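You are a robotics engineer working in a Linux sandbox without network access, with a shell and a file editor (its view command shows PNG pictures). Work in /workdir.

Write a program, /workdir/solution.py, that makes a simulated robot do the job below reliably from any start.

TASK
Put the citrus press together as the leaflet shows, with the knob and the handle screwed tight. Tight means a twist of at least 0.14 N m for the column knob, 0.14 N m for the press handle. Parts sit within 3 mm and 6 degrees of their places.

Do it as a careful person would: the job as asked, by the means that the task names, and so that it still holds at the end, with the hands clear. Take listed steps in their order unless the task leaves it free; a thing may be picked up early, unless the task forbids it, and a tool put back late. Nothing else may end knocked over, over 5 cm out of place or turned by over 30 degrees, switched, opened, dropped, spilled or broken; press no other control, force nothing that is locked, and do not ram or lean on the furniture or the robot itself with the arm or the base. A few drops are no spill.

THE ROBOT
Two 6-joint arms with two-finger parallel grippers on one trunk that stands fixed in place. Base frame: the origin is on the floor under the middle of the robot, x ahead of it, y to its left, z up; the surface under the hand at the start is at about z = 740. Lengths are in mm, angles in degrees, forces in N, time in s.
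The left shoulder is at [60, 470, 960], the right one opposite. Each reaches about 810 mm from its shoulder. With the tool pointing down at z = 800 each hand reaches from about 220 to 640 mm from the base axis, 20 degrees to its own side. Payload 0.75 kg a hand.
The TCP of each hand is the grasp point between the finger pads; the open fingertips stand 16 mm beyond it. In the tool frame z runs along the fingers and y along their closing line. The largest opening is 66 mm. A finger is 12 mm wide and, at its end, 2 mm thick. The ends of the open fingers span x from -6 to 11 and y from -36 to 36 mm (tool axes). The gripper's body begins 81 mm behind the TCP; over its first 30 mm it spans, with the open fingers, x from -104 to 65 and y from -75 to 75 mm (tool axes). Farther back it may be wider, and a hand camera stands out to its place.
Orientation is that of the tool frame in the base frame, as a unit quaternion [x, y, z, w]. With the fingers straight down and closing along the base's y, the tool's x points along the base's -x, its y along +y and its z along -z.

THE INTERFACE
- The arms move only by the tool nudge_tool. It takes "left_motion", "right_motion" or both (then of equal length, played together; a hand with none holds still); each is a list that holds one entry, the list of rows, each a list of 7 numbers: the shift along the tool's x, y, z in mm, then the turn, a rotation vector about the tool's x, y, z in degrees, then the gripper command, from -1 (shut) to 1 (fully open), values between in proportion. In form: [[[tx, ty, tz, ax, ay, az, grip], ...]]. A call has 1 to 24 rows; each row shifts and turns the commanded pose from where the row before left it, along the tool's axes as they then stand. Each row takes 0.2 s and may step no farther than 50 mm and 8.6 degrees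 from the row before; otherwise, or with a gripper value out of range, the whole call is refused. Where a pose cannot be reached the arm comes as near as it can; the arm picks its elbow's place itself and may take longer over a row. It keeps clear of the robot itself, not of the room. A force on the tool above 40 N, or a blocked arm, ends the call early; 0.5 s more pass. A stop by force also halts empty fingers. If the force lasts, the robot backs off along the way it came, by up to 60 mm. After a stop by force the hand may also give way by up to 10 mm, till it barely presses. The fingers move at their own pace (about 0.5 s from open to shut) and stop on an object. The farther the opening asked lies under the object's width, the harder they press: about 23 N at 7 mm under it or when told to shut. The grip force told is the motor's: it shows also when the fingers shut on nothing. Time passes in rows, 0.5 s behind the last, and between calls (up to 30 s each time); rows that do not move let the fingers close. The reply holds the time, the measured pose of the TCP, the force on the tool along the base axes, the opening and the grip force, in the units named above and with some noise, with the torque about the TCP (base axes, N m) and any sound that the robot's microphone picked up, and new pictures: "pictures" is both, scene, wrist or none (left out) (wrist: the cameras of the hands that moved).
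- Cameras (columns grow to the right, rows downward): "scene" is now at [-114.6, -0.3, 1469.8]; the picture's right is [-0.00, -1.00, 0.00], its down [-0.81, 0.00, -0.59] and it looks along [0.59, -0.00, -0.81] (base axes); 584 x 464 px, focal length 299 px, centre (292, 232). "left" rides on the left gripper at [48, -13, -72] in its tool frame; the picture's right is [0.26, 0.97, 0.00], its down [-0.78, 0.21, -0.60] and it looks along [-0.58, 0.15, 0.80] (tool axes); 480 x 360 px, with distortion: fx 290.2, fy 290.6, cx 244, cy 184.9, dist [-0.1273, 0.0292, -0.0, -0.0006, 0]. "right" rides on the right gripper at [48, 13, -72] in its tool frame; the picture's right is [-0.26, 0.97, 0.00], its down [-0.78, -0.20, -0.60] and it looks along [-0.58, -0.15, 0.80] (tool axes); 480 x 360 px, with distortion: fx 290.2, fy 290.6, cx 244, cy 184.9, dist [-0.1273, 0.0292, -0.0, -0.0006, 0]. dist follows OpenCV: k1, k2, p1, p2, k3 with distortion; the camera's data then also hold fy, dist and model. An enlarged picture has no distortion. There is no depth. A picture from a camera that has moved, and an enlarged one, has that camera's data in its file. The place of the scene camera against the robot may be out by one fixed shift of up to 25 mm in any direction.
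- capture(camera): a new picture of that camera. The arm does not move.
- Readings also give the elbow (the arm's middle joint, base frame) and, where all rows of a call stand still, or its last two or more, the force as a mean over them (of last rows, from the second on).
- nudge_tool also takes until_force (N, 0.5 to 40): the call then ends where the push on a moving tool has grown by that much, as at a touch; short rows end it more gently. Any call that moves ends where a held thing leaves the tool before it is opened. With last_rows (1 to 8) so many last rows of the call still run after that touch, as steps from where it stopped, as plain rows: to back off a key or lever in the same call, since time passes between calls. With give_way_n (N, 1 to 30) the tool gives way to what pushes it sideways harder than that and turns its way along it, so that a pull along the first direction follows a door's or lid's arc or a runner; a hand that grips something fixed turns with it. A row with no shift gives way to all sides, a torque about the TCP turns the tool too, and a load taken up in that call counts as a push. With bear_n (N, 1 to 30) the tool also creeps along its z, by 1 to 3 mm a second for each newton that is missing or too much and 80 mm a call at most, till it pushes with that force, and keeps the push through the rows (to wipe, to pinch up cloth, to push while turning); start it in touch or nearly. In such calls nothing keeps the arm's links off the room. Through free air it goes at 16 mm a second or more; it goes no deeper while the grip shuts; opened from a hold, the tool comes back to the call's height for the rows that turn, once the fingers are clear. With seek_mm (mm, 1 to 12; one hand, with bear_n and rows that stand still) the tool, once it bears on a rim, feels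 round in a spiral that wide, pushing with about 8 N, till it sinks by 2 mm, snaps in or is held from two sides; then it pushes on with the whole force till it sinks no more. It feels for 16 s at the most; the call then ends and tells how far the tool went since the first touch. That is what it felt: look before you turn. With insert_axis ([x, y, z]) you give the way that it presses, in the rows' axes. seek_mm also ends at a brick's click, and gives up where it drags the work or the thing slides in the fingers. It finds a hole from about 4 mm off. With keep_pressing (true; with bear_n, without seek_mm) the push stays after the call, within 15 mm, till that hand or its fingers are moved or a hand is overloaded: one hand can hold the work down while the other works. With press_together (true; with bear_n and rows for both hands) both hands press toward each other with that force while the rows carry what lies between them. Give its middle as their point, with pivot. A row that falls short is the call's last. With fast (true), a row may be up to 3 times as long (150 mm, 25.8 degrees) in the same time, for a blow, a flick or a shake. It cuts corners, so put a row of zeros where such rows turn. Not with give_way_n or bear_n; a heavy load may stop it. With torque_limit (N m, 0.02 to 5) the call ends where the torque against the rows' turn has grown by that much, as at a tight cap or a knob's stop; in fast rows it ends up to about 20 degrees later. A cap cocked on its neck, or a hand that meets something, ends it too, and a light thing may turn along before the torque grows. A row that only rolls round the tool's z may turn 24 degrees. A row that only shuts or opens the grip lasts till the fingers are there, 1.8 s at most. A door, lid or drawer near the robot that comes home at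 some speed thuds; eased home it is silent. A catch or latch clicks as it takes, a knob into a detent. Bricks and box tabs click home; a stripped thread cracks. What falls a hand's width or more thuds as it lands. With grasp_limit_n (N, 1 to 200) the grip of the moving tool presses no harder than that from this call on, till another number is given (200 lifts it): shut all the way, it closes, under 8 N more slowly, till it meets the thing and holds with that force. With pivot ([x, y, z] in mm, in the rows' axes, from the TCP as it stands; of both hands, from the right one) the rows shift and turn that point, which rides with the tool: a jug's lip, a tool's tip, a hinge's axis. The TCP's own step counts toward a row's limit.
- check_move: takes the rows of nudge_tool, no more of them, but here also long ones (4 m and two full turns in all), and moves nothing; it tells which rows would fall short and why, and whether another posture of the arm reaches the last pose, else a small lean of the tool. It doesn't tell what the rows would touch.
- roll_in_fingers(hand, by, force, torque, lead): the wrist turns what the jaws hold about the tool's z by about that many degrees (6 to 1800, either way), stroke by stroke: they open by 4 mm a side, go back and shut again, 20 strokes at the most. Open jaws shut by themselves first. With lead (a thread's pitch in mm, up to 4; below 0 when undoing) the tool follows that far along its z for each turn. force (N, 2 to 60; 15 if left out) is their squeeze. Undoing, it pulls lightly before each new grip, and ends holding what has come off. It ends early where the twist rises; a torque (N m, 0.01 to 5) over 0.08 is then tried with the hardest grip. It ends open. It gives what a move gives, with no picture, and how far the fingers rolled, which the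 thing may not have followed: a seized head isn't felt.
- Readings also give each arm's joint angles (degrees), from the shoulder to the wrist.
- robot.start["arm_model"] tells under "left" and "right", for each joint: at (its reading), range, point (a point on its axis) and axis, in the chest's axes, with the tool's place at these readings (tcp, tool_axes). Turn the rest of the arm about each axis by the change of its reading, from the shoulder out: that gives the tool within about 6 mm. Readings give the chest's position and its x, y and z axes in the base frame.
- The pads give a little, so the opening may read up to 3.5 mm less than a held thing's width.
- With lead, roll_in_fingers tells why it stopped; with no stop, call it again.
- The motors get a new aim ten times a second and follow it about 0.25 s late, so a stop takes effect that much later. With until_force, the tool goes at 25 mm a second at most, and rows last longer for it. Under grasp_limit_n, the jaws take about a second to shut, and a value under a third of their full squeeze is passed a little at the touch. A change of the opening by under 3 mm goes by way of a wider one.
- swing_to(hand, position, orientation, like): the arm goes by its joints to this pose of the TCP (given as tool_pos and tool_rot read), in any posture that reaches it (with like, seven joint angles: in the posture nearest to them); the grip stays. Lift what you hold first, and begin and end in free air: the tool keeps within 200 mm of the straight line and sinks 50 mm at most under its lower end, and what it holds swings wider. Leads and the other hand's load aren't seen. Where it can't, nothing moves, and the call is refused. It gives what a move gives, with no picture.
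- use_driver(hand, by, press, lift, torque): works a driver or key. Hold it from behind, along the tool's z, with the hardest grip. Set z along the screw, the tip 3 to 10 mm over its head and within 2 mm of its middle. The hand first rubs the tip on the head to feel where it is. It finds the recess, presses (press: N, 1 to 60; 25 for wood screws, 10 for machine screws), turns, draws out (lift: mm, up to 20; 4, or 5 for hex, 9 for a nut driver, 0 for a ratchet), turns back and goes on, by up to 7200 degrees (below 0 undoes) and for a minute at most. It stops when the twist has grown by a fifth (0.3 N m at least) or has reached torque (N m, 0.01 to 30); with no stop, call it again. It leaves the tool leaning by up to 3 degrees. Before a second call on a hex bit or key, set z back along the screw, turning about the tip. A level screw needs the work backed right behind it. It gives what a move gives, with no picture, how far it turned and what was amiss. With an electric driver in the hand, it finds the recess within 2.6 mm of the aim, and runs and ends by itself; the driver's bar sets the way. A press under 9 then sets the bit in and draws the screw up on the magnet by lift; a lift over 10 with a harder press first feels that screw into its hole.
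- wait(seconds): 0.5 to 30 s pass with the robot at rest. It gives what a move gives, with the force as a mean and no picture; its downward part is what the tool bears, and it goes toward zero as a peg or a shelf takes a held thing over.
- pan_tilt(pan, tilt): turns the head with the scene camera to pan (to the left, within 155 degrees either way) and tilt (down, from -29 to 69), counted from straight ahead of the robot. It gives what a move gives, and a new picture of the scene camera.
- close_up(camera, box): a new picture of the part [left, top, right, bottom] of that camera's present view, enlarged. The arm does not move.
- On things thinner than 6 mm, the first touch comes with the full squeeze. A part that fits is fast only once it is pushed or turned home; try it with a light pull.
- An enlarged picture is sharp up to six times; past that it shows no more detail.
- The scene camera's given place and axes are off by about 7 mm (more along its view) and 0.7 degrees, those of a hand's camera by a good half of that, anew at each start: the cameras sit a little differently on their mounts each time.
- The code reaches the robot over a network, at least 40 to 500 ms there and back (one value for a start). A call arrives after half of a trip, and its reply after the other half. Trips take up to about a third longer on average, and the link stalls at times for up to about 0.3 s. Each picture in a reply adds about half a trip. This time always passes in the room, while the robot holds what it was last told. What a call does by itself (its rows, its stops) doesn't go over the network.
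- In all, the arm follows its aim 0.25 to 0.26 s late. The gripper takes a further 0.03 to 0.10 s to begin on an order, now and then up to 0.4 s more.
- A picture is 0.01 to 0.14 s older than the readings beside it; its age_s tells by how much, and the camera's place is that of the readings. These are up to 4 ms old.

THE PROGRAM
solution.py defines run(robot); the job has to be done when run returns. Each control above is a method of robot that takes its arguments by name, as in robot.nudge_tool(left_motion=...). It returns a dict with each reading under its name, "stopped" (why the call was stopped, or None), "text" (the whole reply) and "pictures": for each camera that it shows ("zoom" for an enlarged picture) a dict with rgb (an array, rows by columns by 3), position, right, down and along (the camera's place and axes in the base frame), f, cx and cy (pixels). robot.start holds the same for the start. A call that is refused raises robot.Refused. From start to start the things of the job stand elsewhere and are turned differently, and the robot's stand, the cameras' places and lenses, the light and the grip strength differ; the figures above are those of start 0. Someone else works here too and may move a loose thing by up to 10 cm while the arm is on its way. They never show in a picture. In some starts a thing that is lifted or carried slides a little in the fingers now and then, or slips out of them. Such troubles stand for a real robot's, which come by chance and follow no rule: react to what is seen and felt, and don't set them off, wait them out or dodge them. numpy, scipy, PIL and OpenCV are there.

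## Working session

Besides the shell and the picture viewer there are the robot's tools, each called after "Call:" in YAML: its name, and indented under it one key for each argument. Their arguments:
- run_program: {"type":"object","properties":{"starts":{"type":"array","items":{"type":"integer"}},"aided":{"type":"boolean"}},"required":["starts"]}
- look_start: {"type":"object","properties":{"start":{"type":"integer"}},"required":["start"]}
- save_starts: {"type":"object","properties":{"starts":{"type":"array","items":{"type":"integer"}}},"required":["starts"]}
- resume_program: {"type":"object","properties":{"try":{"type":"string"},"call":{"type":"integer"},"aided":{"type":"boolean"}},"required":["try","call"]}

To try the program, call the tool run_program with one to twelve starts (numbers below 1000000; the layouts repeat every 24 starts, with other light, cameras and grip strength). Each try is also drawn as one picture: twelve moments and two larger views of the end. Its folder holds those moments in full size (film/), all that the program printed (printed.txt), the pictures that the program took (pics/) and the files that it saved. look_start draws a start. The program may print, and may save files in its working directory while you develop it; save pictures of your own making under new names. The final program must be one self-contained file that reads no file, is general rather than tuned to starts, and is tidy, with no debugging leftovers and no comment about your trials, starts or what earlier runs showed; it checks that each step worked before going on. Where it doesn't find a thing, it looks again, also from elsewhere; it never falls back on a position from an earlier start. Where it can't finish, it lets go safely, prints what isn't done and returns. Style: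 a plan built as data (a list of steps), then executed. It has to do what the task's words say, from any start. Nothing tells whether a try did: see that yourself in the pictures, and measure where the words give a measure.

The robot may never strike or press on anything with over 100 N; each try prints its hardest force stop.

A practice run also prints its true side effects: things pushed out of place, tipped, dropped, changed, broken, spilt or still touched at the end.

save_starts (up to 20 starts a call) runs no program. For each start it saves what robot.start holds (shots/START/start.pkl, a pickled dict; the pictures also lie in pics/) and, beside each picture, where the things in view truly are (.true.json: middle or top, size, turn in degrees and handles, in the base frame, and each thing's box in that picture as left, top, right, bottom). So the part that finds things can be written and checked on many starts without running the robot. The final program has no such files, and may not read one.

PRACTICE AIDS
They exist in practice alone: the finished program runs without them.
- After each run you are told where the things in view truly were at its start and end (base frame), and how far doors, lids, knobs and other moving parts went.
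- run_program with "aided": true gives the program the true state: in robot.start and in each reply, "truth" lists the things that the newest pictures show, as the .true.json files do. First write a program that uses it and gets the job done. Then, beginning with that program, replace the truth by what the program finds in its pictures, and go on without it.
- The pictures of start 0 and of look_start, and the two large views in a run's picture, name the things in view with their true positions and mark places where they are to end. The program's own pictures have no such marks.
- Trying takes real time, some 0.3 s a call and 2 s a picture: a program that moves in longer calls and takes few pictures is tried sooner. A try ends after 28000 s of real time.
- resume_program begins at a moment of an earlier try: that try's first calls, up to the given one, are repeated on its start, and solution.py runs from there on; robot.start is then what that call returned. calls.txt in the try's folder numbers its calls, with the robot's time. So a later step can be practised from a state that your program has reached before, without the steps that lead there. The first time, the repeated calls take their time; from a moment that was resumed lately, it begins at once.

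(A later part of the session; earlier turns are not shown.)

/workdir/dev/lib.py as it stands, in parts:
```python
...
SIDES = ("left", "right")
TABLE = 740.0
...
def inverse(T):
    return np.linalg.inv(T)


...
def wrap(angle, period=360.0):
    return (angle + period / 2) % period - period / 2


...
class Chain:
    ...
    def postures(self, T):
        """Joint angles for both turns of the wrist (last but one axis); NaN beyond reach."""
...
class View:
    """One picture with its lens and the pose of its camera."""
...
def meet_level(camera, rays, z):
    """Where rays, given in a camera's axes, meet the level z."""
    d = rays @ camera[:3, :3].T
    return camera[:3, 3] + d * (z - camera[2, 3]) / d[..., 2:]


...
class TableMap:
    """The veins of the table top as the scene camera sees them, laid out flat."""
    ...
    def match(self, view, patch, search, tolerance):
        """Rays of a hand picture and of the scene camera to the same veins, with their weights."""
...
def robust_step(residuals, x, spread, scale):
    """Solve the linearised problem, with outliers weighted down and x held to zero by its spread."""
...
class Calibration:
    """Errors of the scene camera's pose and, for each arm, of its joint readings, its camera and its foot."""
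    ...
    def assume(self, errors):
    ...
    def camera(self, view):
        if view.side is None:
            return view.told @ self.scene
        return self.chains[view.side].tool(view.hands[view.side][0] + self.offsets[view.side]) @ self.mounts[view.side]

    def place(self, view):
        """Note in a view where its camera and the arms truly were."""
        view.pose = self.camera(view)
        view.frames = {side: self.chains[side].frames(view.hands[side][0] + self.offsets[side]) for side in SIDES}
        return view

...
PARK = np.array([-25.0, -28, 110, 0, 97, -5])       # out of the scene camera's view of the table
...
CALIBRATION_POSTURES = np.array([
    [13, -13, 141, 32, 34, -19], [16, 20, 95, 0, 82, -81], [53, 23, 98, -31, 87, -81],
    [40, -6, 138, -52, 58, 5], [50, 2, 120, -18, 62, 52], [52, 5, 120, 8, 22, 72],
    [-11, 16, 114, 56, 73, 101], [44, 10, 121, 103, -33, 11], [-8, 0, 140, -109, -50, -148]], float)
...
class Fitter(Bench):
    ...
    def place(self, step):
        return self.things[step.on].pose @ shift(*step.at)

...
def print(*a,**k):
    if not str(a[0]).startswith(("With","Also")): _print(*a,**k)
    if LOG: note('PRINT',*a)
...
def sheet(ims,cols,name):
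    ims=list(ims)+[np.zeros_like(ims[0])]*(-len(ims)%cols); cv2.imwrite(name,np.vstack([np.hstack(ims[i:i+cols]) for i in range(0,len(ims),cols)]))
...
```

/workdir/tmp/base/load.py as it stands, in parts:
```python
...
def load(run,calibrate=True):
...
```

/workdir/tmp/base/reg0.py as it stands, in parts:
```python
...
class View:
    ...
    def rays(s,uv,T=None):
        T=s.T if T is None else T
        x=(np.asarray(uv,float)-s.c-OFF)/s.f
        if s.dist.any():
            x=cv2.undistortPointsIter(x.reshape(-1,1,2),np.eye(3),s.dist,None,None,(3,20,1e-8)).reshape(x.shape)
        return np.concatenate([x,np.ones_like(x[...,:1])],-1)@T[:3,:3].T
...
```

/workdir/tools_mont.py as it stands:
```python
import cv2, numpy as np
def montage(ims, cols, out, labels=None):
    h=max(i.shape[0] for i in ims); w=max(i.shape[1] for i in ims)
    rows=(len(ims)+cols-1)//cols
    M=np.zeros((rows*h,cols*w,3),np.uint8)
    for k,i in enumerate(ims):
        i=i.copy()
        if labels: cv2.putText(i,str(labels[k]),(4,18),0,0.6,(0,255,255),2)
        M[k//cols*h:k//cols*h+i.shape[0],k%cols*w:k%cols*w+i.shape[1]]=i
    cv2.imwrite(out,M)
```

View /workdir/runs/040_start129/film.png

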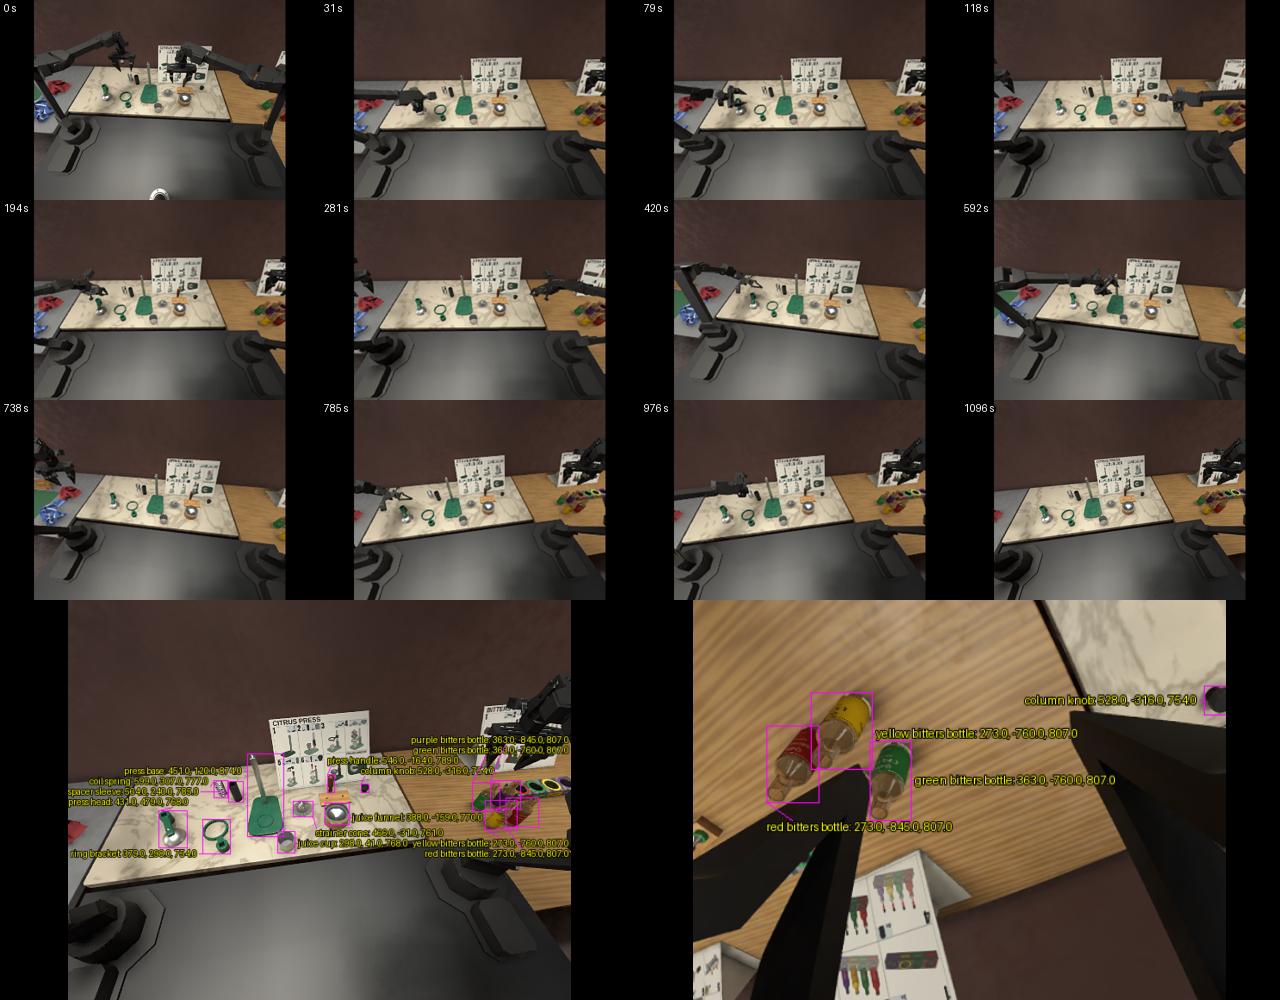

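Call:
save_starts:
  starts: [129]

```text
shots/129: start.pkl, pics/000_scene.true.json, pics/000_right.true.json, pics/000_left.true.json
```

```bash
cd /workdir; cat runs/040_start129/pics/013_left.json; echo; cat runs/040_start129/pics/006_zoom.json; echo; ls runs/040_start129/pics/*.png | sed 's/.*\///; s/.png//' | tr '\n' ' '; cat src/10_chain.py
```

```text
{"position": [271.5, 363.0, 955.1], "right": [-0.058, 0.9145, -0.4005], "down": [0.6011, 0.3523, 0.7173], "along": [0.797, -0.1991, -0.5702], "f": 290.2, "cx": 244.0, "cy": 184.9, "fy": 290.6, "dist": [-0.1273, 0.0292, -0.0, -0.0006, 0], "model": "radial", "age_s": 0.021}
{"position": [-107.3, -0.2, 1478.5], "right": [-0.0012, -1.0, 0.0], "down": [-0.7541, 0.0009, -0.6568], "along": [0.6568, -0.0008, -0.7541], "f": 964.7, "cx": 731.1, "cy": 144.4, "age_s": 0.027}
000_left 000_right 000_scene 003_scene 005_scene 006_zoom 007_zoom 008_zoom 013_left 018_left 023_left 028_left 033_left 038_left 043_left 051_left 060_left 072_right 077_right 082_right 087_right 092_right 097_right 102_right 109_right 117_right 128_left 132_left 137_left 141_left 146_left 150_left 155_left 161_left 168_left 179_right 183_right 187_right 192_right 196_right 200_right 205_right 211_right 218_right 227_scene 229_scene 230_zoom 231_zoom 232_zoom 236_left 240_left 245_left 249_left 253_left 257_left 262_left 268_left 275_left 284_right 289_right 293_right 297_right 301_right 306_right 310_right 316_right 323_right 333_left 337_left 341_left 345_left 349_left 354_left 358_left 364_left 371_left 380_right 384_right 389_right 393_right 397_right 401_right 405_right 412_right 418_right 427_scene 429_scene 430_zoom 431_zoom 432_zoom 436_left 440_left 444_left 448_left 452_left 456_left 461_left 467_left 473_left 483_right 487_right 491_right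 495_right 499_right 503_right 508_right 514_right 520_right 530_left 534_left 538_left 542_left 546_left 550_left 554_left 561_left 567_left 576_right 580_right 585_right 589_right 593_right 597_right 601_right 607_right 613_right # ---------------------------------------------------------------- kinematics

JOINTS = [0, 1, 3, 4, 5, 6]     # the third of the seven angles in a reading is no joint


class Chain:
    """Waist, shoulder, elbow and a three-joint wrist, measured off the robot's arm model."""

    def __init__(self, model, chest):
        points = np.array(model["point"])
        self.limits = np.array(model["range"])[JOINTS]
        self.root = shift(*(points[1] + np.round(chest)))
        self.sign = np.sign(model["axis"][0][2])
        upper = points[3] - points[1]
        self.upper = np.linalg.norm(upper)
        self.bend = angle_between(upper, np.array([0, 0, 1.0])) * np.sign(upper[0]) - model["at"][1]
        self.fore = np.linalg.norm(points[5] - points[3])
        self.hand = np.linalg.norm(model["tcp"] - points[5])

    def frames(self, q):
        """Poses of the elbow, the wrist and the tool."""
        q = np.moveaxis(np.asarray(q, float), -1, 0)
        elbow = (self.root @ about("z", self.sign * q[0]) @ about("y", q[1] + self.bend)
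                 @ shift(z=self.upper) @ about("y", q[2] - self.bend - 90))
        wrist = elbow @ shift(self.fore) @ about("x", self.sign * q[3])
        tool = (wrist @ about("y", q[4]) @ about("x", self.sign * q[5])
                @ shift(self.hand) @ about("y", 90))
        return elbow, wrist, tool

    def tool(self, q):
        return self.frames(q)[2]

    def postures(self, T):
        """Joint angles for both turns of the wrist (last but one axis); NaN beyond reach."""
        T = inverse(self.root) @ T
        wrist = T[..., :3, 3] - self.hand * T[..., :3, 2]
        d = np.linalg.norm(wrist, axis=-1)
        a, b = self.upper, self.fore
        with np.errstate(invalid="ignore"):
            at_shoulder = np.degrees(np.arccos((a * a + d * d - b * b) / (2 * a * d)))
            at_wrist = np.degrees(np.arccos((b * b + d * d - a * a) / (2 * b * d)))
        azimuth = np.degrees(np.arctan2(wrist[..., 1], wrist[..., 0]))
        rise = np.degrees(np.arcsin(wrist[..., 2] / d))
        shoulder = 90 - rise - at_shoulder - self.bend
        pitch = at_wrist - rise
        M = about("y", -pitch) @ about("z", -azimuth) @ T @ about("y", -90)
        found = []
        for s in (1, -1):
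            hand = np.degrees([self.sign * np.arctan2(s * M[..., 1, 0], -s * M[..., 2, 0]),
                               s * np.arccos(np.clip(M[..., 0, 0], -1, 1)),
                               self.sign * np.arctan2(s * M[..., 0, 1], s * M[..., 0, 2])])
            found.append(np.stack([self.sign * azimuth, shoulder, pitch - shoulder + 90, *hand], -1))
        return np.stack(found, -2)

    def solve(self, T, near):
        """The posture for this tool pose that lies nearest to the given one."""
        near = np.asarray(near, float)[..., None, :]
        q = near + wrap(self.postures(T) - near)
        pick = np.nan_to_num(np.abs(q - near).sum(-1)).argmin(-1)
        return np.take_along_axis(q, pick[..., None, None], -2)[..., 0, :]

    def jacobian(self, q):
        """Shift and turn of the tool, in its own axes, for each degree of each joint."""
        return to_twist(inverse(self.tool(q)) @ self.tool(q + 0.01 * np.eye(6))).T / 0.01
```

```bash
cd /workdir; cat > dev/c9.py <<'E'
from load import *
import json,lib
def pics(run,start,lo,hi):
    st=pickle.load(open(f'/workdir/shots/{start}/start.pkl','rb')); cal=Calibration(st); scene=[]; looks=[]
    for f in sorted(glob.glob(f'/workdir/runs/{run}/pics/*.png'),key=lambda f:int(os.path.basename(f).split('_')[0])):
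        n,kind=os.path.basename(f)[:-4].split('_')
        if not lo<=int(n)<=hi or kind=='scene': continue
        p=json.load(open(f[:-3]+'json')); p['rgb']=cv2.imread(f)[...,::-1].copy(); v=View(p); v.n=int(n); v.hands={s:(PARK,66) for s in SIDES}
        if kind in SIDES:
            Q=cal.told_chains[kind].postures(v.told@inverse(cal.told_mounts[kind])); d=np.abs(wrap(Q[:,None]-CALIBRATION_POSTURES)).max(-1)
            v.side=kind; v.hands[kind]=(Q[d.min(1).argmin()],66); looks.append(v)
        else: scene.append(v)
    return cal,scene,looks
def adjust(self,scene,looks,stages=((3, 66, 75, 7), (1.5, 42, 12, 3), (1.5, 36, 5, 1.5)),talk=True):
    for step, patch, search, tolerance in stages:
        for view in scene + looks: self.place(view)
        table = TableMap(scene, step)
        pairs = [(view, table.match(view, patch, search, tolerance)) for view in looks]
        if talk: print(step,' '.join(f'{v.side[0]}{len(r[0]) if r else 0}' for v,r in pairs))
        pairs = [(view, rays) for view, rays in pairs if rays]
        def gaps(view, rays):
            here = meet_level(self.camera(view), rays[0], TABLE); there = meet_level(self.camera(scene[0]), rays[1], TABLE)
            return np.einsum("nij,nj->ni", rays[2], (here - there)[:, :2])
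        def residuals(errors):
            self.assume(errors); return np.concatenate([gaps(*pair).ravel() for pair in pairs])
        for scale in (2.0, 0.5, 0.25) if pairs else ():
            self.assume(robust_step(residuals, self.errors, self.SPREAD, scale))
        if talk: print('   ',' '.join(f'{v.side[0]}{np.median(np.abs(gaps(v,r))):.2f}' for v,r in pairs)); print('   ',self.errors[:6],self.errors[6:12],self.errors[23:29])
    good = [view.side for view, rays in pairs if np.median(np.abs(gaps(view, rays))) < 0.3]
    return {side: good.count(side) for side in SIDES}
if __name__=='__main__':
    cal,scene,looks=pics('040_start129',129,6,120); print(adjust(cal,scene,looks))
    ims=[cv2.resize(v.rgb[...,::-1],(400,300)) for v in looks[:3]+looks[9:12]+scene]
    sheet(ims,3,'/workdir/tmp/a.png')
E
cd dev; python3 c9.py
```

```text
3 l53 l33 l37 l89 l88 l49 l32 l47 l49 r0 r0 r0 r0 r0 r0 r0 r0 r0
    l0.19 l0.27 l0.21 l0.22 l0.20 l0.30 l0.23 l0.31 l0.21
    [  6.26  16.92 -24.76  -0.18  -0.25  -0.2 ] [-1.14 -0.14  0.23  2.68  2.23  1.28] [0. 0. 0. 0. 0. 0.]
1.5 l150 l94 l68 l189 l179 l133 l109 l171 l101 r0 r0 r0 r0 r0 r0 r0 r0 r0
    l0.13 l0.12 l0.28 l0.10 l0.10 l0.12 l0.11 l0.08 l0.09
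    [  8.73  18.95 -25.45   0.    -0.37  -0.12] [-1.26  0.07  0.05  2.64  2.26  1.29] [0. 0. 0. 0. 0. 0.]
1.5 l174 l125 l96 l234 l214 l158 l145 l221 l119 r0 r0 r0 r0 r0 r0 r0 r0 r0
    l0.12 l0.12 l0.23 l0.09 l0.09 l0.11 l0.10 l0.07 l0.08
    [  8.44  19.62 -26.05  -0.01  -0.3   -0.02] [-1.13  0.06  0.04  2.64  2.26  1.29] [0. 0. 0. 0. 0. 0.]
{'left': 9, 'right': 0}
```

View /workdir/tmp/a.png

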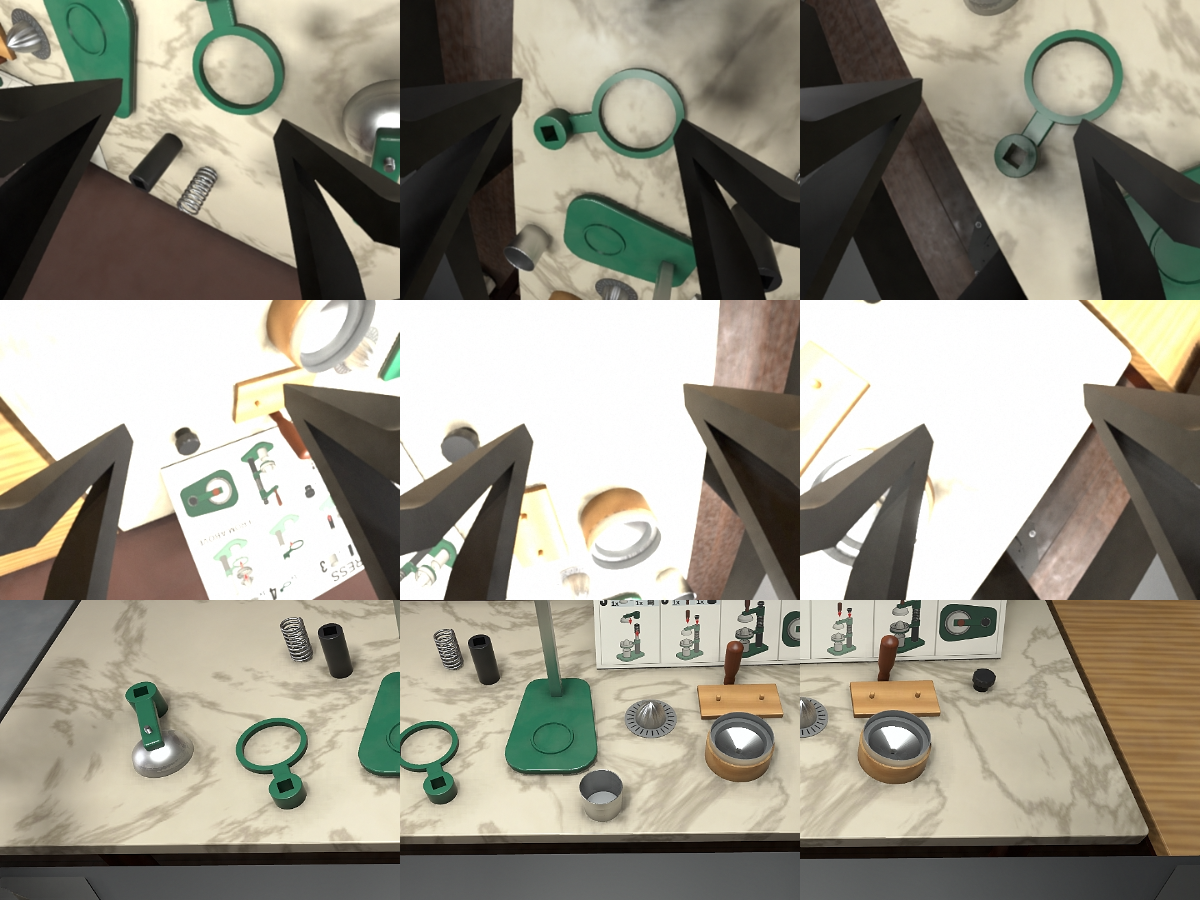

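```bash
cd /workdir; cat > dev/c10.py <<'E'
import glob,cv2,numpy as np,os
out={}
for d in sorted(glob.glob('runs/*_start*')):
    s=int(d.split('start')[1])
    if s in out: continue
    row=[]
    for side in('left','right'):
        F=sorted(glob.glob(f'{d}/pics/*_{side}.png'),key=lambda f:int(os.path.basename(f).split('_')[0]))
        if len(F)<6: break
        I=[cv2.imread(f) for f in F[:6]]
        row+=[np.mean([np.percentile(i.min(-1),85) for i in I[1:]]),np.mean([(i.min(-1)>250).mean() for i in I[1:]]),I[0].mean()]
    if len(row)==6: out[s]=row
print(len(out))
R=sorted([(r[k],r[k+1],r[k+2],s,k) for s,r in out.items() for k in(0,3)],reverse=True)
for r in R[:12]: print(np.round(r,2))
print(np.percentile([r[0] for r in R],[0,10,50,90]))
F=sorted(glob.glob('runs/040_start129/pics/*_right.png'),key=lambda f:int(os.path.basename(f).split('_')[0]))
print([round(float((cv2.imread(f).min(-1)>250).mean()),2) for f in F][::4])
ims=[cv2.resize(cv2.imread(f),(320,240)) for f in ['runs/040_start129/pics/000_left.png']+F[:10]+F[-1:]]
cv2.imwrite('tmp/a.png',np.vstack([np.hstack(ims[i:i+4]) for i in(0,4,8)]))
E
python3 dev/c10.py; ls shots | wc -l
```

```text
49
[255.     0.49 199.08 129.     3.  ]
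[207.8   0.  127.2 127.    0. ]
[200.2    0.   133.72 112.     0.  ]
[197.8    0.   120.17  46.     0.  ]
[192.4    0.   121.37  31.     0.  ]
[192.2    0.   131.13 120.     3.  ]
[191.6    0.   116.74  34.     0.  ]
[189.6    0.   107.71 136.     0.  ]
[1.8700e+02 1.0000e-02 1.2589e+02 3.1000e+01 3.0000e+00]
[186.8    0.   118.33  37.     0.  ]
[186.6    0.   121.87  32.     0.  ]
[186.4    0.   103.27  41.     0.  ]
[118.8  142.36 163.5  186.66]
[0.55, 0.41, 0.42, 0.51, 0.47, 0.52, 0.57, 0.36, 0.47, 0.5, 0.39, 0.4, 0.52, 0.45]
25
```

View /workdir/tmp/a.png

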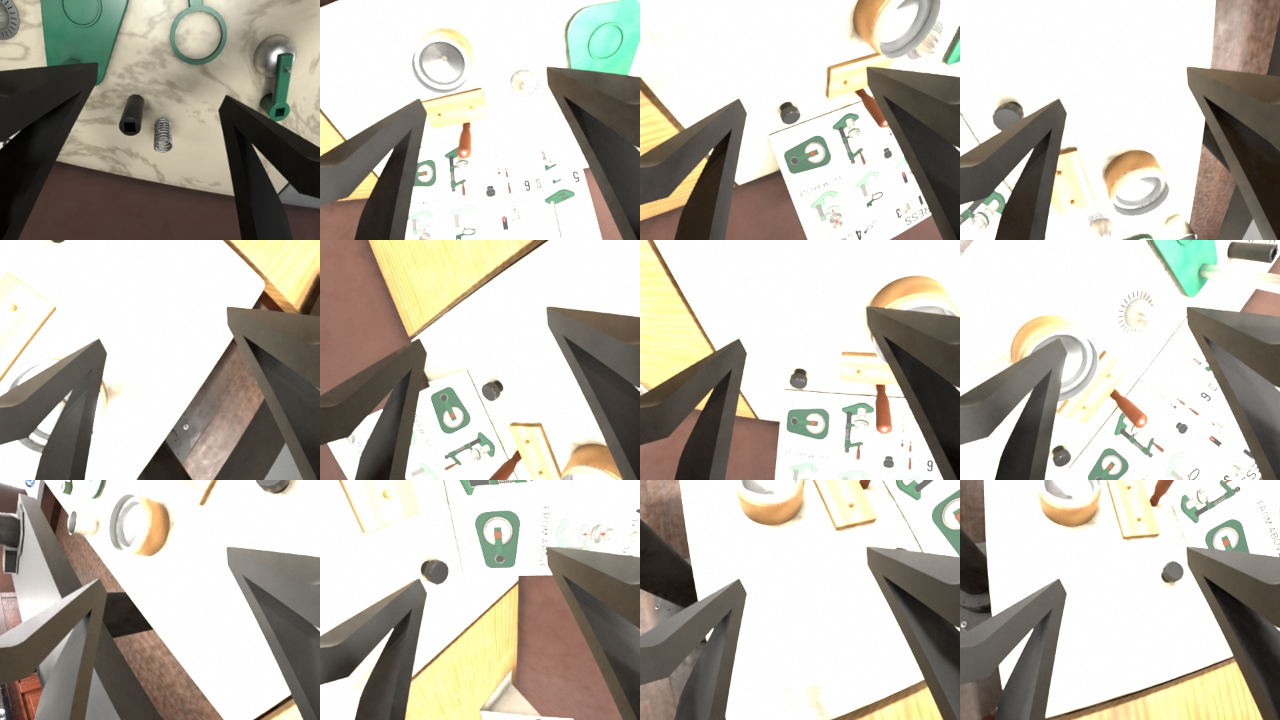

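```bash
cd /workdir; python3 -c "
import cv2,glob,pickle
for f in sorted(glob.glob('shots/*/pics/000_*t.png')):
    i=cv2.imread(f); s=(i.min(-1)>250).mean()
    if s>0.03 or '129' in f: print(f,round(i.mean()),round(s,2))
"; cat src/45_find.py | sed -n 1,257p
```

```text
shots/129/pics/000_left.png 107 0.0
shots/129/pics/000_right.png 199 0.55
# ---------------------------------------------------------------- finding things

# Ranges of lightness, red against green and green against blue, all relative to the table's colour.
PAINTS = {
    "green": [((-3, 0.2), (-2, -0.25), (-0.1, 0.4))],
    "black": [((-5, -0.8), (-0.15, 0.15), (-0.25, 0.15))],
    "brown": [((-3, -0.5), (0.28, 1), (0, 0.7))],
    "wood": [((-1.5, 0.3), (0.08, 0.36), (0.17, 0.55))],
    "steel": [((-2, 1), (-0.2, 0.06), (-0.4, -0.035)), ((-2, -0.4), (-0.2, 0.08), (-0.4, 0.08))],
    "paper": [((-5, 1), (-2, 0.08), (-0.4, 0.4))],
}


@dataclass
class Looks:
    """How a thing shows: its paints (main one first), the ways in which it may lie and its headings when upright."""

    paints: tuple
    rests: tuple = ((0, 0),)        # tilt, and toward which of its sides
    headings: range = range(1)


LOOKS = {
    "leaflet": Looks(("paper",), headings=range(-24, 25, 3)),
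    "base": Looks(("green",), headings=range(0, 360, 5)),
    "peg board": Looks(("wood",), headings=range(0, 180, 6)),
    "drying ring": Looks(("wood", "brown", "steel")),
    "handle": Looks(("brown",), ((0, 0), (89, 0))),
    "bracket": Looks(("green",), ((0, 0), (171.6, 0)), range(0, 360, 6)),
    "head": Looks(("green", "steel"), ((0, 0), (128.4, 85), (128.4, -85), (173.6, 180)), range(0, 360, 6)),
    "sleeve": Looks(("black",), ((0, 0), (90, 0)), range(0, 90, 15)),
    "funnel": Looks(("steel",), ((0, 0), (37, 0), (180, 0))),
    "strainer": Looks(("steel",), ((0, 0), (131, 0))),
    "cup": Looks(("steel",), ((0, 0), (87, 0), (180, 0))),
    "spring": Looks(("steel",), ((0, 0), (90, 0)), range(0, 360, 45)),
    "knob": Looks(("black",), ((0, 0), (73, 0), (180, 0))),
}
PLATES = {"peg board": 11.5, "base": 15.5}      # things that others may stand on, and their heights
FUNNEL_IN_RING = shift(z=4.2)


class Outline:
    """The convex outline of some points, seen from above."""

    def __init__(self, points):
        self.sides = ConvexHull(points[:, :2]).equations

    def margin(self, points):
        return -(points[..., :2] @ self.sides[:, :2].T + self.sides[:, 2]).max(-1)

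    def spots(self, step, margin=0):
        x, y = np.meshgrid(*[np.arange(*span, step) for span in WORK_AREA])
        spots = np.stack([x.ravel(), y.ravel(), np.full(x.size, TABLE)], -1)
        return spots[self.margin(spots) > margin]


def table_outline(views):
    table = TableMap(views, 4)
    _, patches = cv2.connectedComponents(cv2.morphologyEx(np.uint8(table.bare), cv2.MORPH_OPEN, np.ones((5, 5))))
    return Outline(table.grid[patches == 1 + np.bincount(patches.ravel())[1:].argmax()])


def grow(mask, by):
    return cv2.dilate(np.uint8(mask), np.ones((2 * by + 1,) * 2)) > 0


def along_sight(pose, mesh, eye, level):
    """The pose slid along the line of sight till the shape stands on a level."""
    toward_eye = eye - move(pose, mesh.middle)
    return shift(*toward_eye / toward_eye[2] * (level - move(pose, mesh.hull)[:, 2].min())) @ pose


def distinct(guesses, mesh, most):
    """The best of some scored poses, no two of them alike."""
    best, body = [], mesh.skin[::len(mesh.skin) // 32]
    for score, pose in sorted(guesses, key=lambda guess: -guess[0]):
        if len(best) < most and all(np.abs(move(pose - kept, body)).mean() > 0.08 * mesh.radius for _, kept in best):
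            best.append((score, pose))
    return best


def likeness(edges):
    """How well pictures bear out a contour, from 0 to 1."""
    support = np.concatenate([e.support() for e in edges])
    return support.sum() / (len(support) + 0.15 * sum(e.total - len(e.points) for e in edges) + 5)


class Clues:
    """Where a wide picture of the table shows each paint, and edges of each direction."""

    WAYS = 8

    def __init__(self, view, table):
        self.view, self.silhouettes = view, {}
        self.scale = np.linalg.norm(view.eye - view.on_level(view.centre, TABLE)) / view.focal[0]
        self.spots = table.spots(3 * self.scale)
        colour, pixels = blur(log_colour(view.rgb), 0.8), view.project(self.spots)
        top = self.pick(colour, pixels[view.inside(pixels)])
        colour -= np.median(top[top.mean(1) >= np.median(top.mean(1))], axis=0)
        traits = np.dstack([colour.mean(-1), chroma(colour)])
        self.paints = {
            name: np.any([((traits > low) & (traits < high)).all(-1) for low, high in np.swapaxes(ranges, 1, 2)], 0)
            for name, ranges in PAINTS.items()}
        slope = np.array([np.linalg.norm(np.cos(way) * view.slopes[0] + np.sin(way) * view.slopes[1], axis=-1)
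                          for way in np.pi * np.arange(self.WAYS) / self.WAYS])
        strength = slope ** 2 / (slope ** 2 + (0.07 * view.light.mean(-1) + 0.002) ** 2)
        strength *= slope > 2.5 * np.roll(slope, self.WAYS // 2, 0)
        self.edges = np.array([blur(cv2.dilate(image, np.ones((3, 3))), 1.2) for image in strength])

    def pick(self, image, pixels, *first):
        column, row = np.moveaxis(np.clip(pixels + 0.5, 0, self.view.size - 1).astype(int), -1, 0)
        return image[(*first, row, column)]

    def paint(self, name):
        return np.any([self.paints[paint] for paint in LOOKS[name].paints], 0)

    def taken(self, name, known):
        """The pixels that the arms and the known things account for, unless the thing sought shows before them."""
        masks = [np.pad(np.zeros(self.view.size[::-1] - 2, bool), 1, constant_values=True)]
        for thing, (mesh, pose) in itertools.zip_longest(known, screens(self.view, known)):
            key = id(mesh), pose.tobytes()
            if key not in self.silhouettes:
                self.silhouettes[key] = grow(mesh.silhouette(self.view, pose), 1)
            masks.append(self.silhouettes[key])
            if thing and thing.name in ("leaflet", *PLATES):
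                foreign = self.paints[LOOKS[name].paints[0]] & ~self.paint(thing.name)
                masks[-1] = masks[-1] & ~grow(~grow(~foreign, int(5 / self.scale)), int(9 / self.scale))
        return np.any(masks, 0)

    def guesses(self, name, rest, known, most=8):
        """The likeliest poses of a thing that lies on the table in a given way, with their scores."""
        view, mesh, taken = self.view, SHAPES[name], self.taken(name, known)
        main = blur(self.paints[LOOKS[name].paints[0]] & ~taken, 0.5 * mesh.radius / self.scale)
        paint, edges = np.where(taken, 0.35, self.paint(name)), np.where(taken, 0.3, self.edges)
        lying = mesh.resting(*rest)
        middles = view.project(self.spots + move(lying, mesh.middle))
        spots = self.spots[view.inside(middles) & (self.pick(main, middles) > 0.05)]
        body = mesh.skin[np.random.default_rng(0).choice(len(mesh.skin), 32)]
        found = []
        for pose in about("z", np.array(LOOKS[name].headings if rest[0] == 0 else range(0, 360, 10))) @ lying:
            pixels = view.project(spots[:, None] + move(pose, body))
            tint = self.pick(paint, pixels).mean(1)
            near, tint, shown = spots[tint > 0.4], tint[tint > 0.4], view.inside(pixels[tint > 0.4]).mean(1)
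            tiles = np.round(near / (70 * self.scale)) @ [1, 100, 0]
            for tile in (tiles == number for number in np.unique(tiles)):
                score = (self.rate(mesh, pose, near[tile], edges) - 0.3) * shown[tile] + np.minimum(tint[tile], 0.8) / 2
                found.append((score.max(), shift(*near[tile][score.argmax()]) @ pose))
        return distinct(found, mesh, most)

    def rate(self, mesh, pose, spots, edges):
        """How well edges bear out a shape in a pose, when that is shifted to each of some neighbouring spots."""
        view, placed = self.view, shift(*spots.mean(0)) @ pose
        points, along = mesh.contour(view, inverse(view.pose) @ placed, 120)
        right, down = (view.project(move(placed, points + 0.1 * along)) - view.project(move(placed, points))).T
        ways = np.round(np.arctan2(right, -down) * self.WAYS / np.pi).astype(int) % self.WAYS
        return self.pick(edges, view.project(spots[:, None] + move(pose, points)), ways).sum(1) / (len(points) + 1)

    def strange_edges(self, known):
        """The edges but for those of the known things and the arms."""
        taken = self.taken("base", [])
        for thing in known:
            hiding = screens(self.view, {*known} - {thing})
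            pixels = Edges(self.view, self.view.pose, thing.mesh, thing.pose, hiding, 0, 9999).pixels
            taken[tuple(np.round(pixels).astype(int).T[::-1])] = True
        return np.where(grow(taken, 3), np.minimum(self.edges, 0.3), self.edges)

    def shows(self, thing):
        return self.view.inside(self.view.project(move(thing.pose, thing.mesh.skin[::5])), 4).mean()

    def examine(self, thing, known):
        """Fit a thing that lies still to the picture, and tell how well the picture then bears it out."""
        level = move(thing.pose, thing.mesh.hull)[:, 2].min()
        free = doubt(thing.pose, 4 * self.scale, 0.3, 0.3 if thing.pose[2, 2] > 0.99 else 4, 8)
        edges = fit({thing: free}, [self.view], known, (6, 3, 2), 250)[thing]
        thing.pose = along_sight(thing.pose, thing.mesh, self.view.eye, level)
        tints = self.paint(thing.name)[thing.mesh.silhouette(self.view, thing.pose) & ~self.taken(thing.name, known)]
        return likeness(edges) * self.shows(thing) ** 0.5 * min(1, (tints.sum() + 10) / (0.7 * len(tints) + 25))


def footings(name, pose, eye, known):
    """The poses, on the table or on a plate, that a picture from this eye cannot tell from the given one."""
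    mesh, found = SHAPES[name], [pose]
    for plate in known:
        if plate.name in PLATES:
            outline = Outline(move(plate.pose, plate.mesh.hull))
            if outline.margin(move(pose, mesh.middle)) > 0:
                found = found[1:]
            raised = along_sight(pose, mesh, eye, TABLE + PLATES[plate.name])
            if outline.margin(move(raised, mesh.middle)) > -3:
                found.append(raised)
    return found


def examine(thing, clues, known):
    return max(clues, key=lambda c: c.shows(thing)).examine(thing, known)


def find(name, clues, known):
    """The thing in the pose that best explains one of the pictures."""
    tried = [Thing(name, None)]

    def consider(pose, sources):
        tried.append(Thing(name, pose))
        tried[-1].score = examine(tried[-1], sources, known)

    def sure():
        return max(thing.score for thing in tried) > 0.7

    for ring in known:
        if (name, ring.name) == ("funnel", "drying ring"):
            consider(ring.pose @ FUNNEL_IN_RING, clues)
    for rest in LOOKS[name].rests:
        guesses = [] if sure() else [(score, pose, c) for c in clues for score, pose in c.guesses(name, rest, known)]
        for rank, (_, guess, source) in enumerate(sorted(guesses, key=lambda guess: -guess[0])[:8]):
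            if rank > 3 and sure():
                break
            for pose in footings(name, guess, source.view.eye, known):
                consider(pose, [c for c in clues if np.allclose(c.view.eye, source.view.eye, atol=1)])
    return max(tried, key=lambda thing: thing.score)


def find_askew(name, start, clues, known):
    """The thing in the pose that best explains two pictures, when it has fallen from a point onto whatever is below."""
    mesh, first, views = SHAPES[name], clues[0], [c.view for c in clues]
    edges = [c.strange_edges(known) for c in clues]
    height = min(start[2] - TABLE, 300)
    spots = np.mgrid[-100:101:4, -100:101:4, 20:height + 40:40].reshape(3, -1).T + [*start[:2], TABLE]
    tint = first.pick(blur(first.paint(name), 0.3 * mesh.radius / first.scale), first.view.project(spots))
    spots = spots[tint >= min(0.15, tint.max())]
    steepest, spins = (45, range(0, 360, 12)) if len(LOOKS[name].headings) > 9 else (180, [0])
    guesses = []
    for tilt, spin in itertools.product(range(0, steepest + 1, 15), spins):
        for way in np.linspace(0, 360, int(23 * np.sin(np.radians(tilt))) + 1, endpoint=False):
            turn = about("z", way) @ about("y", tilt) @ about("z", spin - way) @ shift(*-mesh.middle)
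            for spot in spots[first.rate(mesh, turn, spots, edges[0]).argsort()[-2:]]:
                sight = spot + np.arange(-54, 55, 3)[:, None] * unit(spot - first.view.eye)
                score = sum(c.rate(mesh, turn, sight, e) for c, e in zip(clues, edges))
                guesses.append((score.max(), shift(*sight[score.argmax()]) @ turn))
    found = []
    for _, pose in distinct(guesses, mesh, 16):
        thing = Thing(name, pose)
        contours = fit({thing: doubt(pose, 5, 5, 10, 10)}, views, known, (12, 6, 3, 2))[thing]
        thing.score = likeness(contours)
        found.append((sum((e.support() - 0.3).sum() for e in contours) * (1 + 0.1 * thing.pose[2, 2]), thing))
    return max(found, key=lambda pair: pair[0])[1]


def find_all(names, clues, known):
    """Add to the known things those that the pictures show, the clear cases first."""
    for enough in (0.52, 0.38):
        for name in names:
            if name not in known:
                thing = find(name, clues, list(known.values()))
                if thing.score > enough:
                    known[name] = thing
```

```bash
cd /workdir && cmp solution.py tmp/bak/solution_040.py && echo same && wc -l solution.py && ls && ls src && wc -l src/*.py
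```

```text
same
2238 solution.py
__pycache__
build.sh
dev
final.sh
mklib.sh
pics
runs
shots
solution.py
src
start0
tmp
tools_mont.py
00_head.py
10_chain.py
20_view.py
30_shape.py
35_parts.py
40_fit.py
45_find.py
50_rig.py
55_plan.py
60_bench.py
70_work.py
75_job.py
   103 src/00_head.py
    66 src/10_chain.py
   227 src/20_view.py
   135 src/30_shape.py
    71 src/35_parts.py
   126 src/40_fit.py
   257 src/45_find.py
   196 src/50_rig.py
   363 src/55_plan.py
   245 src/60_bench.py
   440 src/70_work.py
    42 src/75_job.py
  2271 total
```

```bash
cd /workdir && cat src/50_rig.py && cat src/75_job.py && ls runs | tail -15
```

```text
# ---------------------------------------------------------------- the robot

OPEN, SHUT = 66.0, 0.8      # the widest gap of the fingers, and that under which they hold nothing
PARK = np.array([-25.0, -28, 110, 0, 97, -5])       # out of the scene camera's view of the table
BENT = 13.0                                         # a wrist counts as bent from this angle on


def joint_way(a, b):
    """Postures on the way from one to another; where the wrist goes through straight, nothing else moves."""
    if a[4] * b[4] < 0:
        middle = a + (b - a) * a[4] / (a[4] - b[4])
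        before, after = (middle + np.eye(6)[4] * np.sign(end[4]) * BENT for end in (a, b))
        return [*joint_way(a, before), *joint_way(after, b)]
    return list(np.linspace(a, b, int(np.abs(b - a).max() / 3) + 2))


class Arm:
    """One arm, led joint by joint so that the sag and the friction of its soft joints cancel."""

    SAG = np.array([0, 0.16, 0.085, 0.8, 0.36, 2.0])        # degrees for each N m of weight
    PLAY = np.array([0.15, 0.61, 0.34, 0.10, 0.12, 0.12])   # degrees that friction holds back
    PLAY_GAIN = np.array([0, 0.075, 0, 0, 0, 0])            # more of that for each N m

    def __init__(self, rig, side):
        self.rig, self.side, self.told_chain = rig, side, rig.calibration.told_chains[side]
        self.read(rig.robot.start)
        self.aim = self.reading.copy()
        self.opening = OPEN
        self.learnt = np.zeros((2, 6))      # further lag near this posture when a joint turns forward, and back

    def read(self, reply):
        """Take the joint readings, sharpened by the reading of the tool's pose."""
        told = shift(*reply[f"{self.side}_tool_pos"])
        told[:3, :3] = Rotation.from_quat(reply[f"{self.side}_tool_rot"]).as_matrix()
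        q = np.array(reply[f"{self.side}_joint angles"])[JOINTS]
        J = self.told_chain.jacobian(q)
        self.reading = q + np.linalg.solve(J.T @ J + np.eye(6), J.T @ to_twist(inverse(self.told_chain.tool(q)) @ told))
        self.gap, self.torque = reply[f"{self.side}_finger_gap"], reply[f"{self.side}_ft_torque"]

    @property
    def chain(self):
        return self.rig.calibration.chains[self.side]

    @property
    def offsets(self):
        return self.rig.calibration.offsets[self.side]

    @property
    def joints(self):
        return self.reading + self.offsets

    @property
    def pose(self):
        return self.chain.tool(self.joints)

    def lag(self, q, way):
        """By how much the joints stay off their aim; way is 1, -1 or, at rest, 0 for each."""
        elbow, wrist, tool = self.chain.frames(q + np.eye(7, 6) * 0.01)
        energy = 9.81e-3 * (0.81 * elbow[:, 2, 3] + 0.58 * wrist[:, 2, 3] + 0.85 * move(tool, [-19, 0, -91])[:, 2])
        weight = (energy[:6] - energy[6]) / np.radians(0.01)
        learnt = ((1 + way) * self.learnt[0] + (1 - way) * self.learnt[1]) / 2
        return learnt - self.SAG * weight - way * (self.PLAY + self.PLAY_GAIN * np.abs(weight))

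    def aim_for(self, q, way):
        return q - self.offsets - self.lag(q, way)

    def swing(self, q):
        """Go through free air, joint by joint."""
        self.learnt = np.zeros((2, 6))
        aim = self.aim_for(q, np.clip(q - self.joints, -1, 1))
        goal = self.told_chain.tool(aim)
        self.send("swing_to", aim, hand=self.side, position=goal[:3, 3].tolist(), like=np.insert(aim, 2, 0).tolist(),
                  orientation=Rotation.from_matrix(goal[:3, :3]).as_quat().tolist())

    def send(self, control, aim, **arguments):
        reply = self.rig.call(control, **arguments)
        self.aim = aim
        if reply["stopped"] or "out of reach" in reply["text"]:
            self.aim = self.reading
            raise Trouble(f"the {self.side} arm stopped: {reply['stopped'] or 'out of reach'}")

    def play(self, aims, **options):
        """Send one row for each aim, or more where the step is long or lifts the outstretched arm."""
        steps = [self.aim]
        for aim in aims:
            poses = self.told_chain.tool(np.linspace(steps[-1], aim, 9))
            longest = 8 * np.linalg.norm(to_twist(inverse(poses[:-1]) @ poses[1:]).reshape(-1, 2, 3), axis=-1).max(0)
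            heave = (steps[-1][1] - aim[1]) * (aim[1] > 40)
            count = int(max(*longest / [40, 7.5], np.abs(aim - steps[-1]).max() / 10, heave / 1.4)) + 1
            steps += list(np.linspace(steps[-1], aim, count + 1)[1:])
        poses = self.told_chain.tool(steps)
        rows = [[*row, 2 * self.opening / OPEN - 1] for row in to_twist(inverse(poses[:-1]) @ poses[1:]).tolist()]
        for batch in np.array_split(np.arange(len(rows)), (len(rows) + 23) // 24):
            self.send("nudge_tool", steps[batch[-1] + 1], **options,
                      **{f"{self.side}_motion": [[rows[k] for k in batch]]})

    def follow(self, path, learn=True, strained=False):
        """Go along a path of joint angles, one for each row, and come to rest, as a rule without strain."""
        start = self.joints
        ways = [np.zeros(6)]
        for step in np.diff([start, *path], axis=0):
            ways.append(np.clip(ways[-1] + step / 0.06, -1, 1))
        self.play([self.aim_for(start, 0.8 * ways[1]), *map(self.aim_for, path, ways[1:]),
                   *[self.aim_for(path[-1], ways[-1])] * 2, self.aim_for(path[-1], ways[-1 if strained else 0])])
        if learn:
            miss = np.clip(self.joints - path[-1], -0.5, 0.5)
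            self.learnt += 0.25 * miss * [ways[-1] > 0.9, ways[-1] < -0.9]

    def travel(self, path):
        """Go through free air from posture to posture, with a swing where the wrist has to go through straight."""
        for count, (_, run) in enumerate(itertools.groupby(path, lambda q: q[4] > 0)):
            run = list(run)
            if count:
                self.swing(run[0])
            stops = [self.joints, *run[1 - len(run) % 2::2]]
            self.play([self.aim_for(q, np.clip(q - last, -1, 1)) for last, q in itertools.pairwise(stops)])
        self.swing(path[-1])

    def line(self, goal, stride=10.0):
        """Joint angles along the straight way to a tool pose, about stride mm apart."""
        twist = to_twist(inverse(self.pose) @ goal)
        count = int(max(np.linalg.norm(twist[:3]) / stride, np.linalg.norm(twist[3:]) / 5)) + 1
        path = [self.joints]
        for part in np.linspace(0, 1, count + 1)[1:]:
            path.append(self.chain.solve(self.pose @ from_twist(part * twist), path[-1]))
        if not np.isfinite(path).all():
            raise Trouble(f"the {self.side} arm cannot reach")
        return path[1:]

    def reach(self, goal, stride=10.0, within=0.6):
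        """Go straight to a tool pose in free air and settle there."""
        for _ in range(4):
            self.follow(self.line(goal, stride))
            miss = to_twist(inverse(goal) @ self.pose)
            if np.linalg.norm(miss[:3]) < within and np.linalg.norm(miss[3:]) < within:
                break

    def relax(self):
        """Aim at where the arm stands, so that it presses on nothing."""
        self.play([self.aim_for(self.joints, np.zeros(6))])

    def fingers(self, opening, force=200):
        self.opening = float(np.clip(opening, 0, OPEN))
        self.play([self.aim], grasp_limit_n=force)


class Rig:
    """The two arms and the three cameras."""

    def __init__(self, robot):
        self.robot, self.settled = robot, False
        self.calibration = Calibration(robot.start)
        self.arms = {side: Arm(self, side) for side in SIDES}
        self.lenses = {camera: View(picture) for camera, picture in robot.start["pictures"].items()}

    def call(self, control, **arguments):
        try:
            reply = getattr(self.robot, control)(**arguments)
        except self.robot.Refused as refusal:
            raise Trouble(f"{control} was refused: {refusal}") from None
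        if "left_tool_pos" in reply:
            self.settled = control == "wait"
            for arm in self.arms.values():
                arm.read(reply)
        return reply

    def placed(self, view, camera):
        """The view with the arms' state noted and its camera's true pose."""
        view.side = camera if camera in SIDES else None
        view.hands = {side: (arm.reading, arm.gap) for side, arm in self.arms.items()}
        return self.calibration.place(view)

    def look(self, camera, point=None, span=None):
        """A new picture: the whole view, or one about span mm high round a point."""
        if not self.settled:
            self.call("wait", seconds=0.5)
        if point is None:
            picture = self.call("capture", camera=camera)["pictures"][camera]
        else:
            lens = self.placed(self.lenses[camera], camera)
            half = span * lens.focal[1] / np.linalg.norm(point - lens.eye) / lens.size[1] / 2
            half = np.clip(half, 1 / 12, 1 / 2) * lens.size
            middle = np.clip(lens.project(point), half, lens.size - half)
            picture = self.call("close_up", camera=camera, box=[*middle - half, *middle + half])["pictures"]["zoom"]
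        return self.placed(View(picture), camera)

    def aim_head(self, pan):
        self.lenses["scene"] = View(self.call("pan_tilt", pan=pan, tilt=49)["pictures"]["scene"])

    def eye(self, camera):
        return self.placed(self.lenses[camera], camera).eye

    def survey(self):
        return [self.look("scene", np.array([425, y, TABLE]), 480) for y in (410, 50, -310)]




# ---------------------------------------------------------------- the job

@dataclass
class Step:
    """A part, the thing it goes on, and its place in that thing's axes."""

    part: str
    on: str
    at: tuple
    mouth: float            # how far above its place the part begins to be guided
    rise: float             # how far above its place it is free
    loose: bool = False     # whether it has play there
    droop: float = 0.0      # by how much its weight draws the arm down
    thread: float = 0.0     # how far it is screwed down
    twist: float = 0.0      # and how tight, in N m


PLAN = [
    Step("sleeve", "base", (0, 0, 16), 240, 270),
    Step("cup", "base", (SPAN, 0, 16), 3, 40, loose=True),
    Step("bracket", "base", (0, 0, 106), 150, 180),
    Step("funnel", "bracket", (SPAN, 0, -26), 14, 48, loose=True),
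    Step("strainer", "bracket", (SPAN - 0.3, 0, 12.6), 14, 36, loose=True),
    Step("spring", "base", (0, 0, 134), 122, 152),
    Step("head", "base", (0, 0, 209), 47, 77, droop=2),
    Step("knob", "head", (-0.6, 0, 46.2), STUD, 30, thread=7.5, twist=0.14),
    Step("handle", "head", (84.8, 0, 44.4), STUD, 30, thread=5.3, twist=0.14),
]


def run(robot):
    fitter = Fitter(Rig(robot))
    if fitter.get_ready():
        note_state(fitter, "start")
        for step in PLAN:
            if not fitter.do(step):
                break
        fitter.stand_down()
    missing = [step.part for step in PLAN if step.part not in fitter.done]
    print(f"Not done: {', '.join(missing)}." if missing else "The press is put together.")
039_start58
039_start61
039_start64
040_start120
040_start121
040_start123
040_start125
040_start127
040_start128
040_start129
040_start131
040_start133
040_start134
040_start136
040_start137
```

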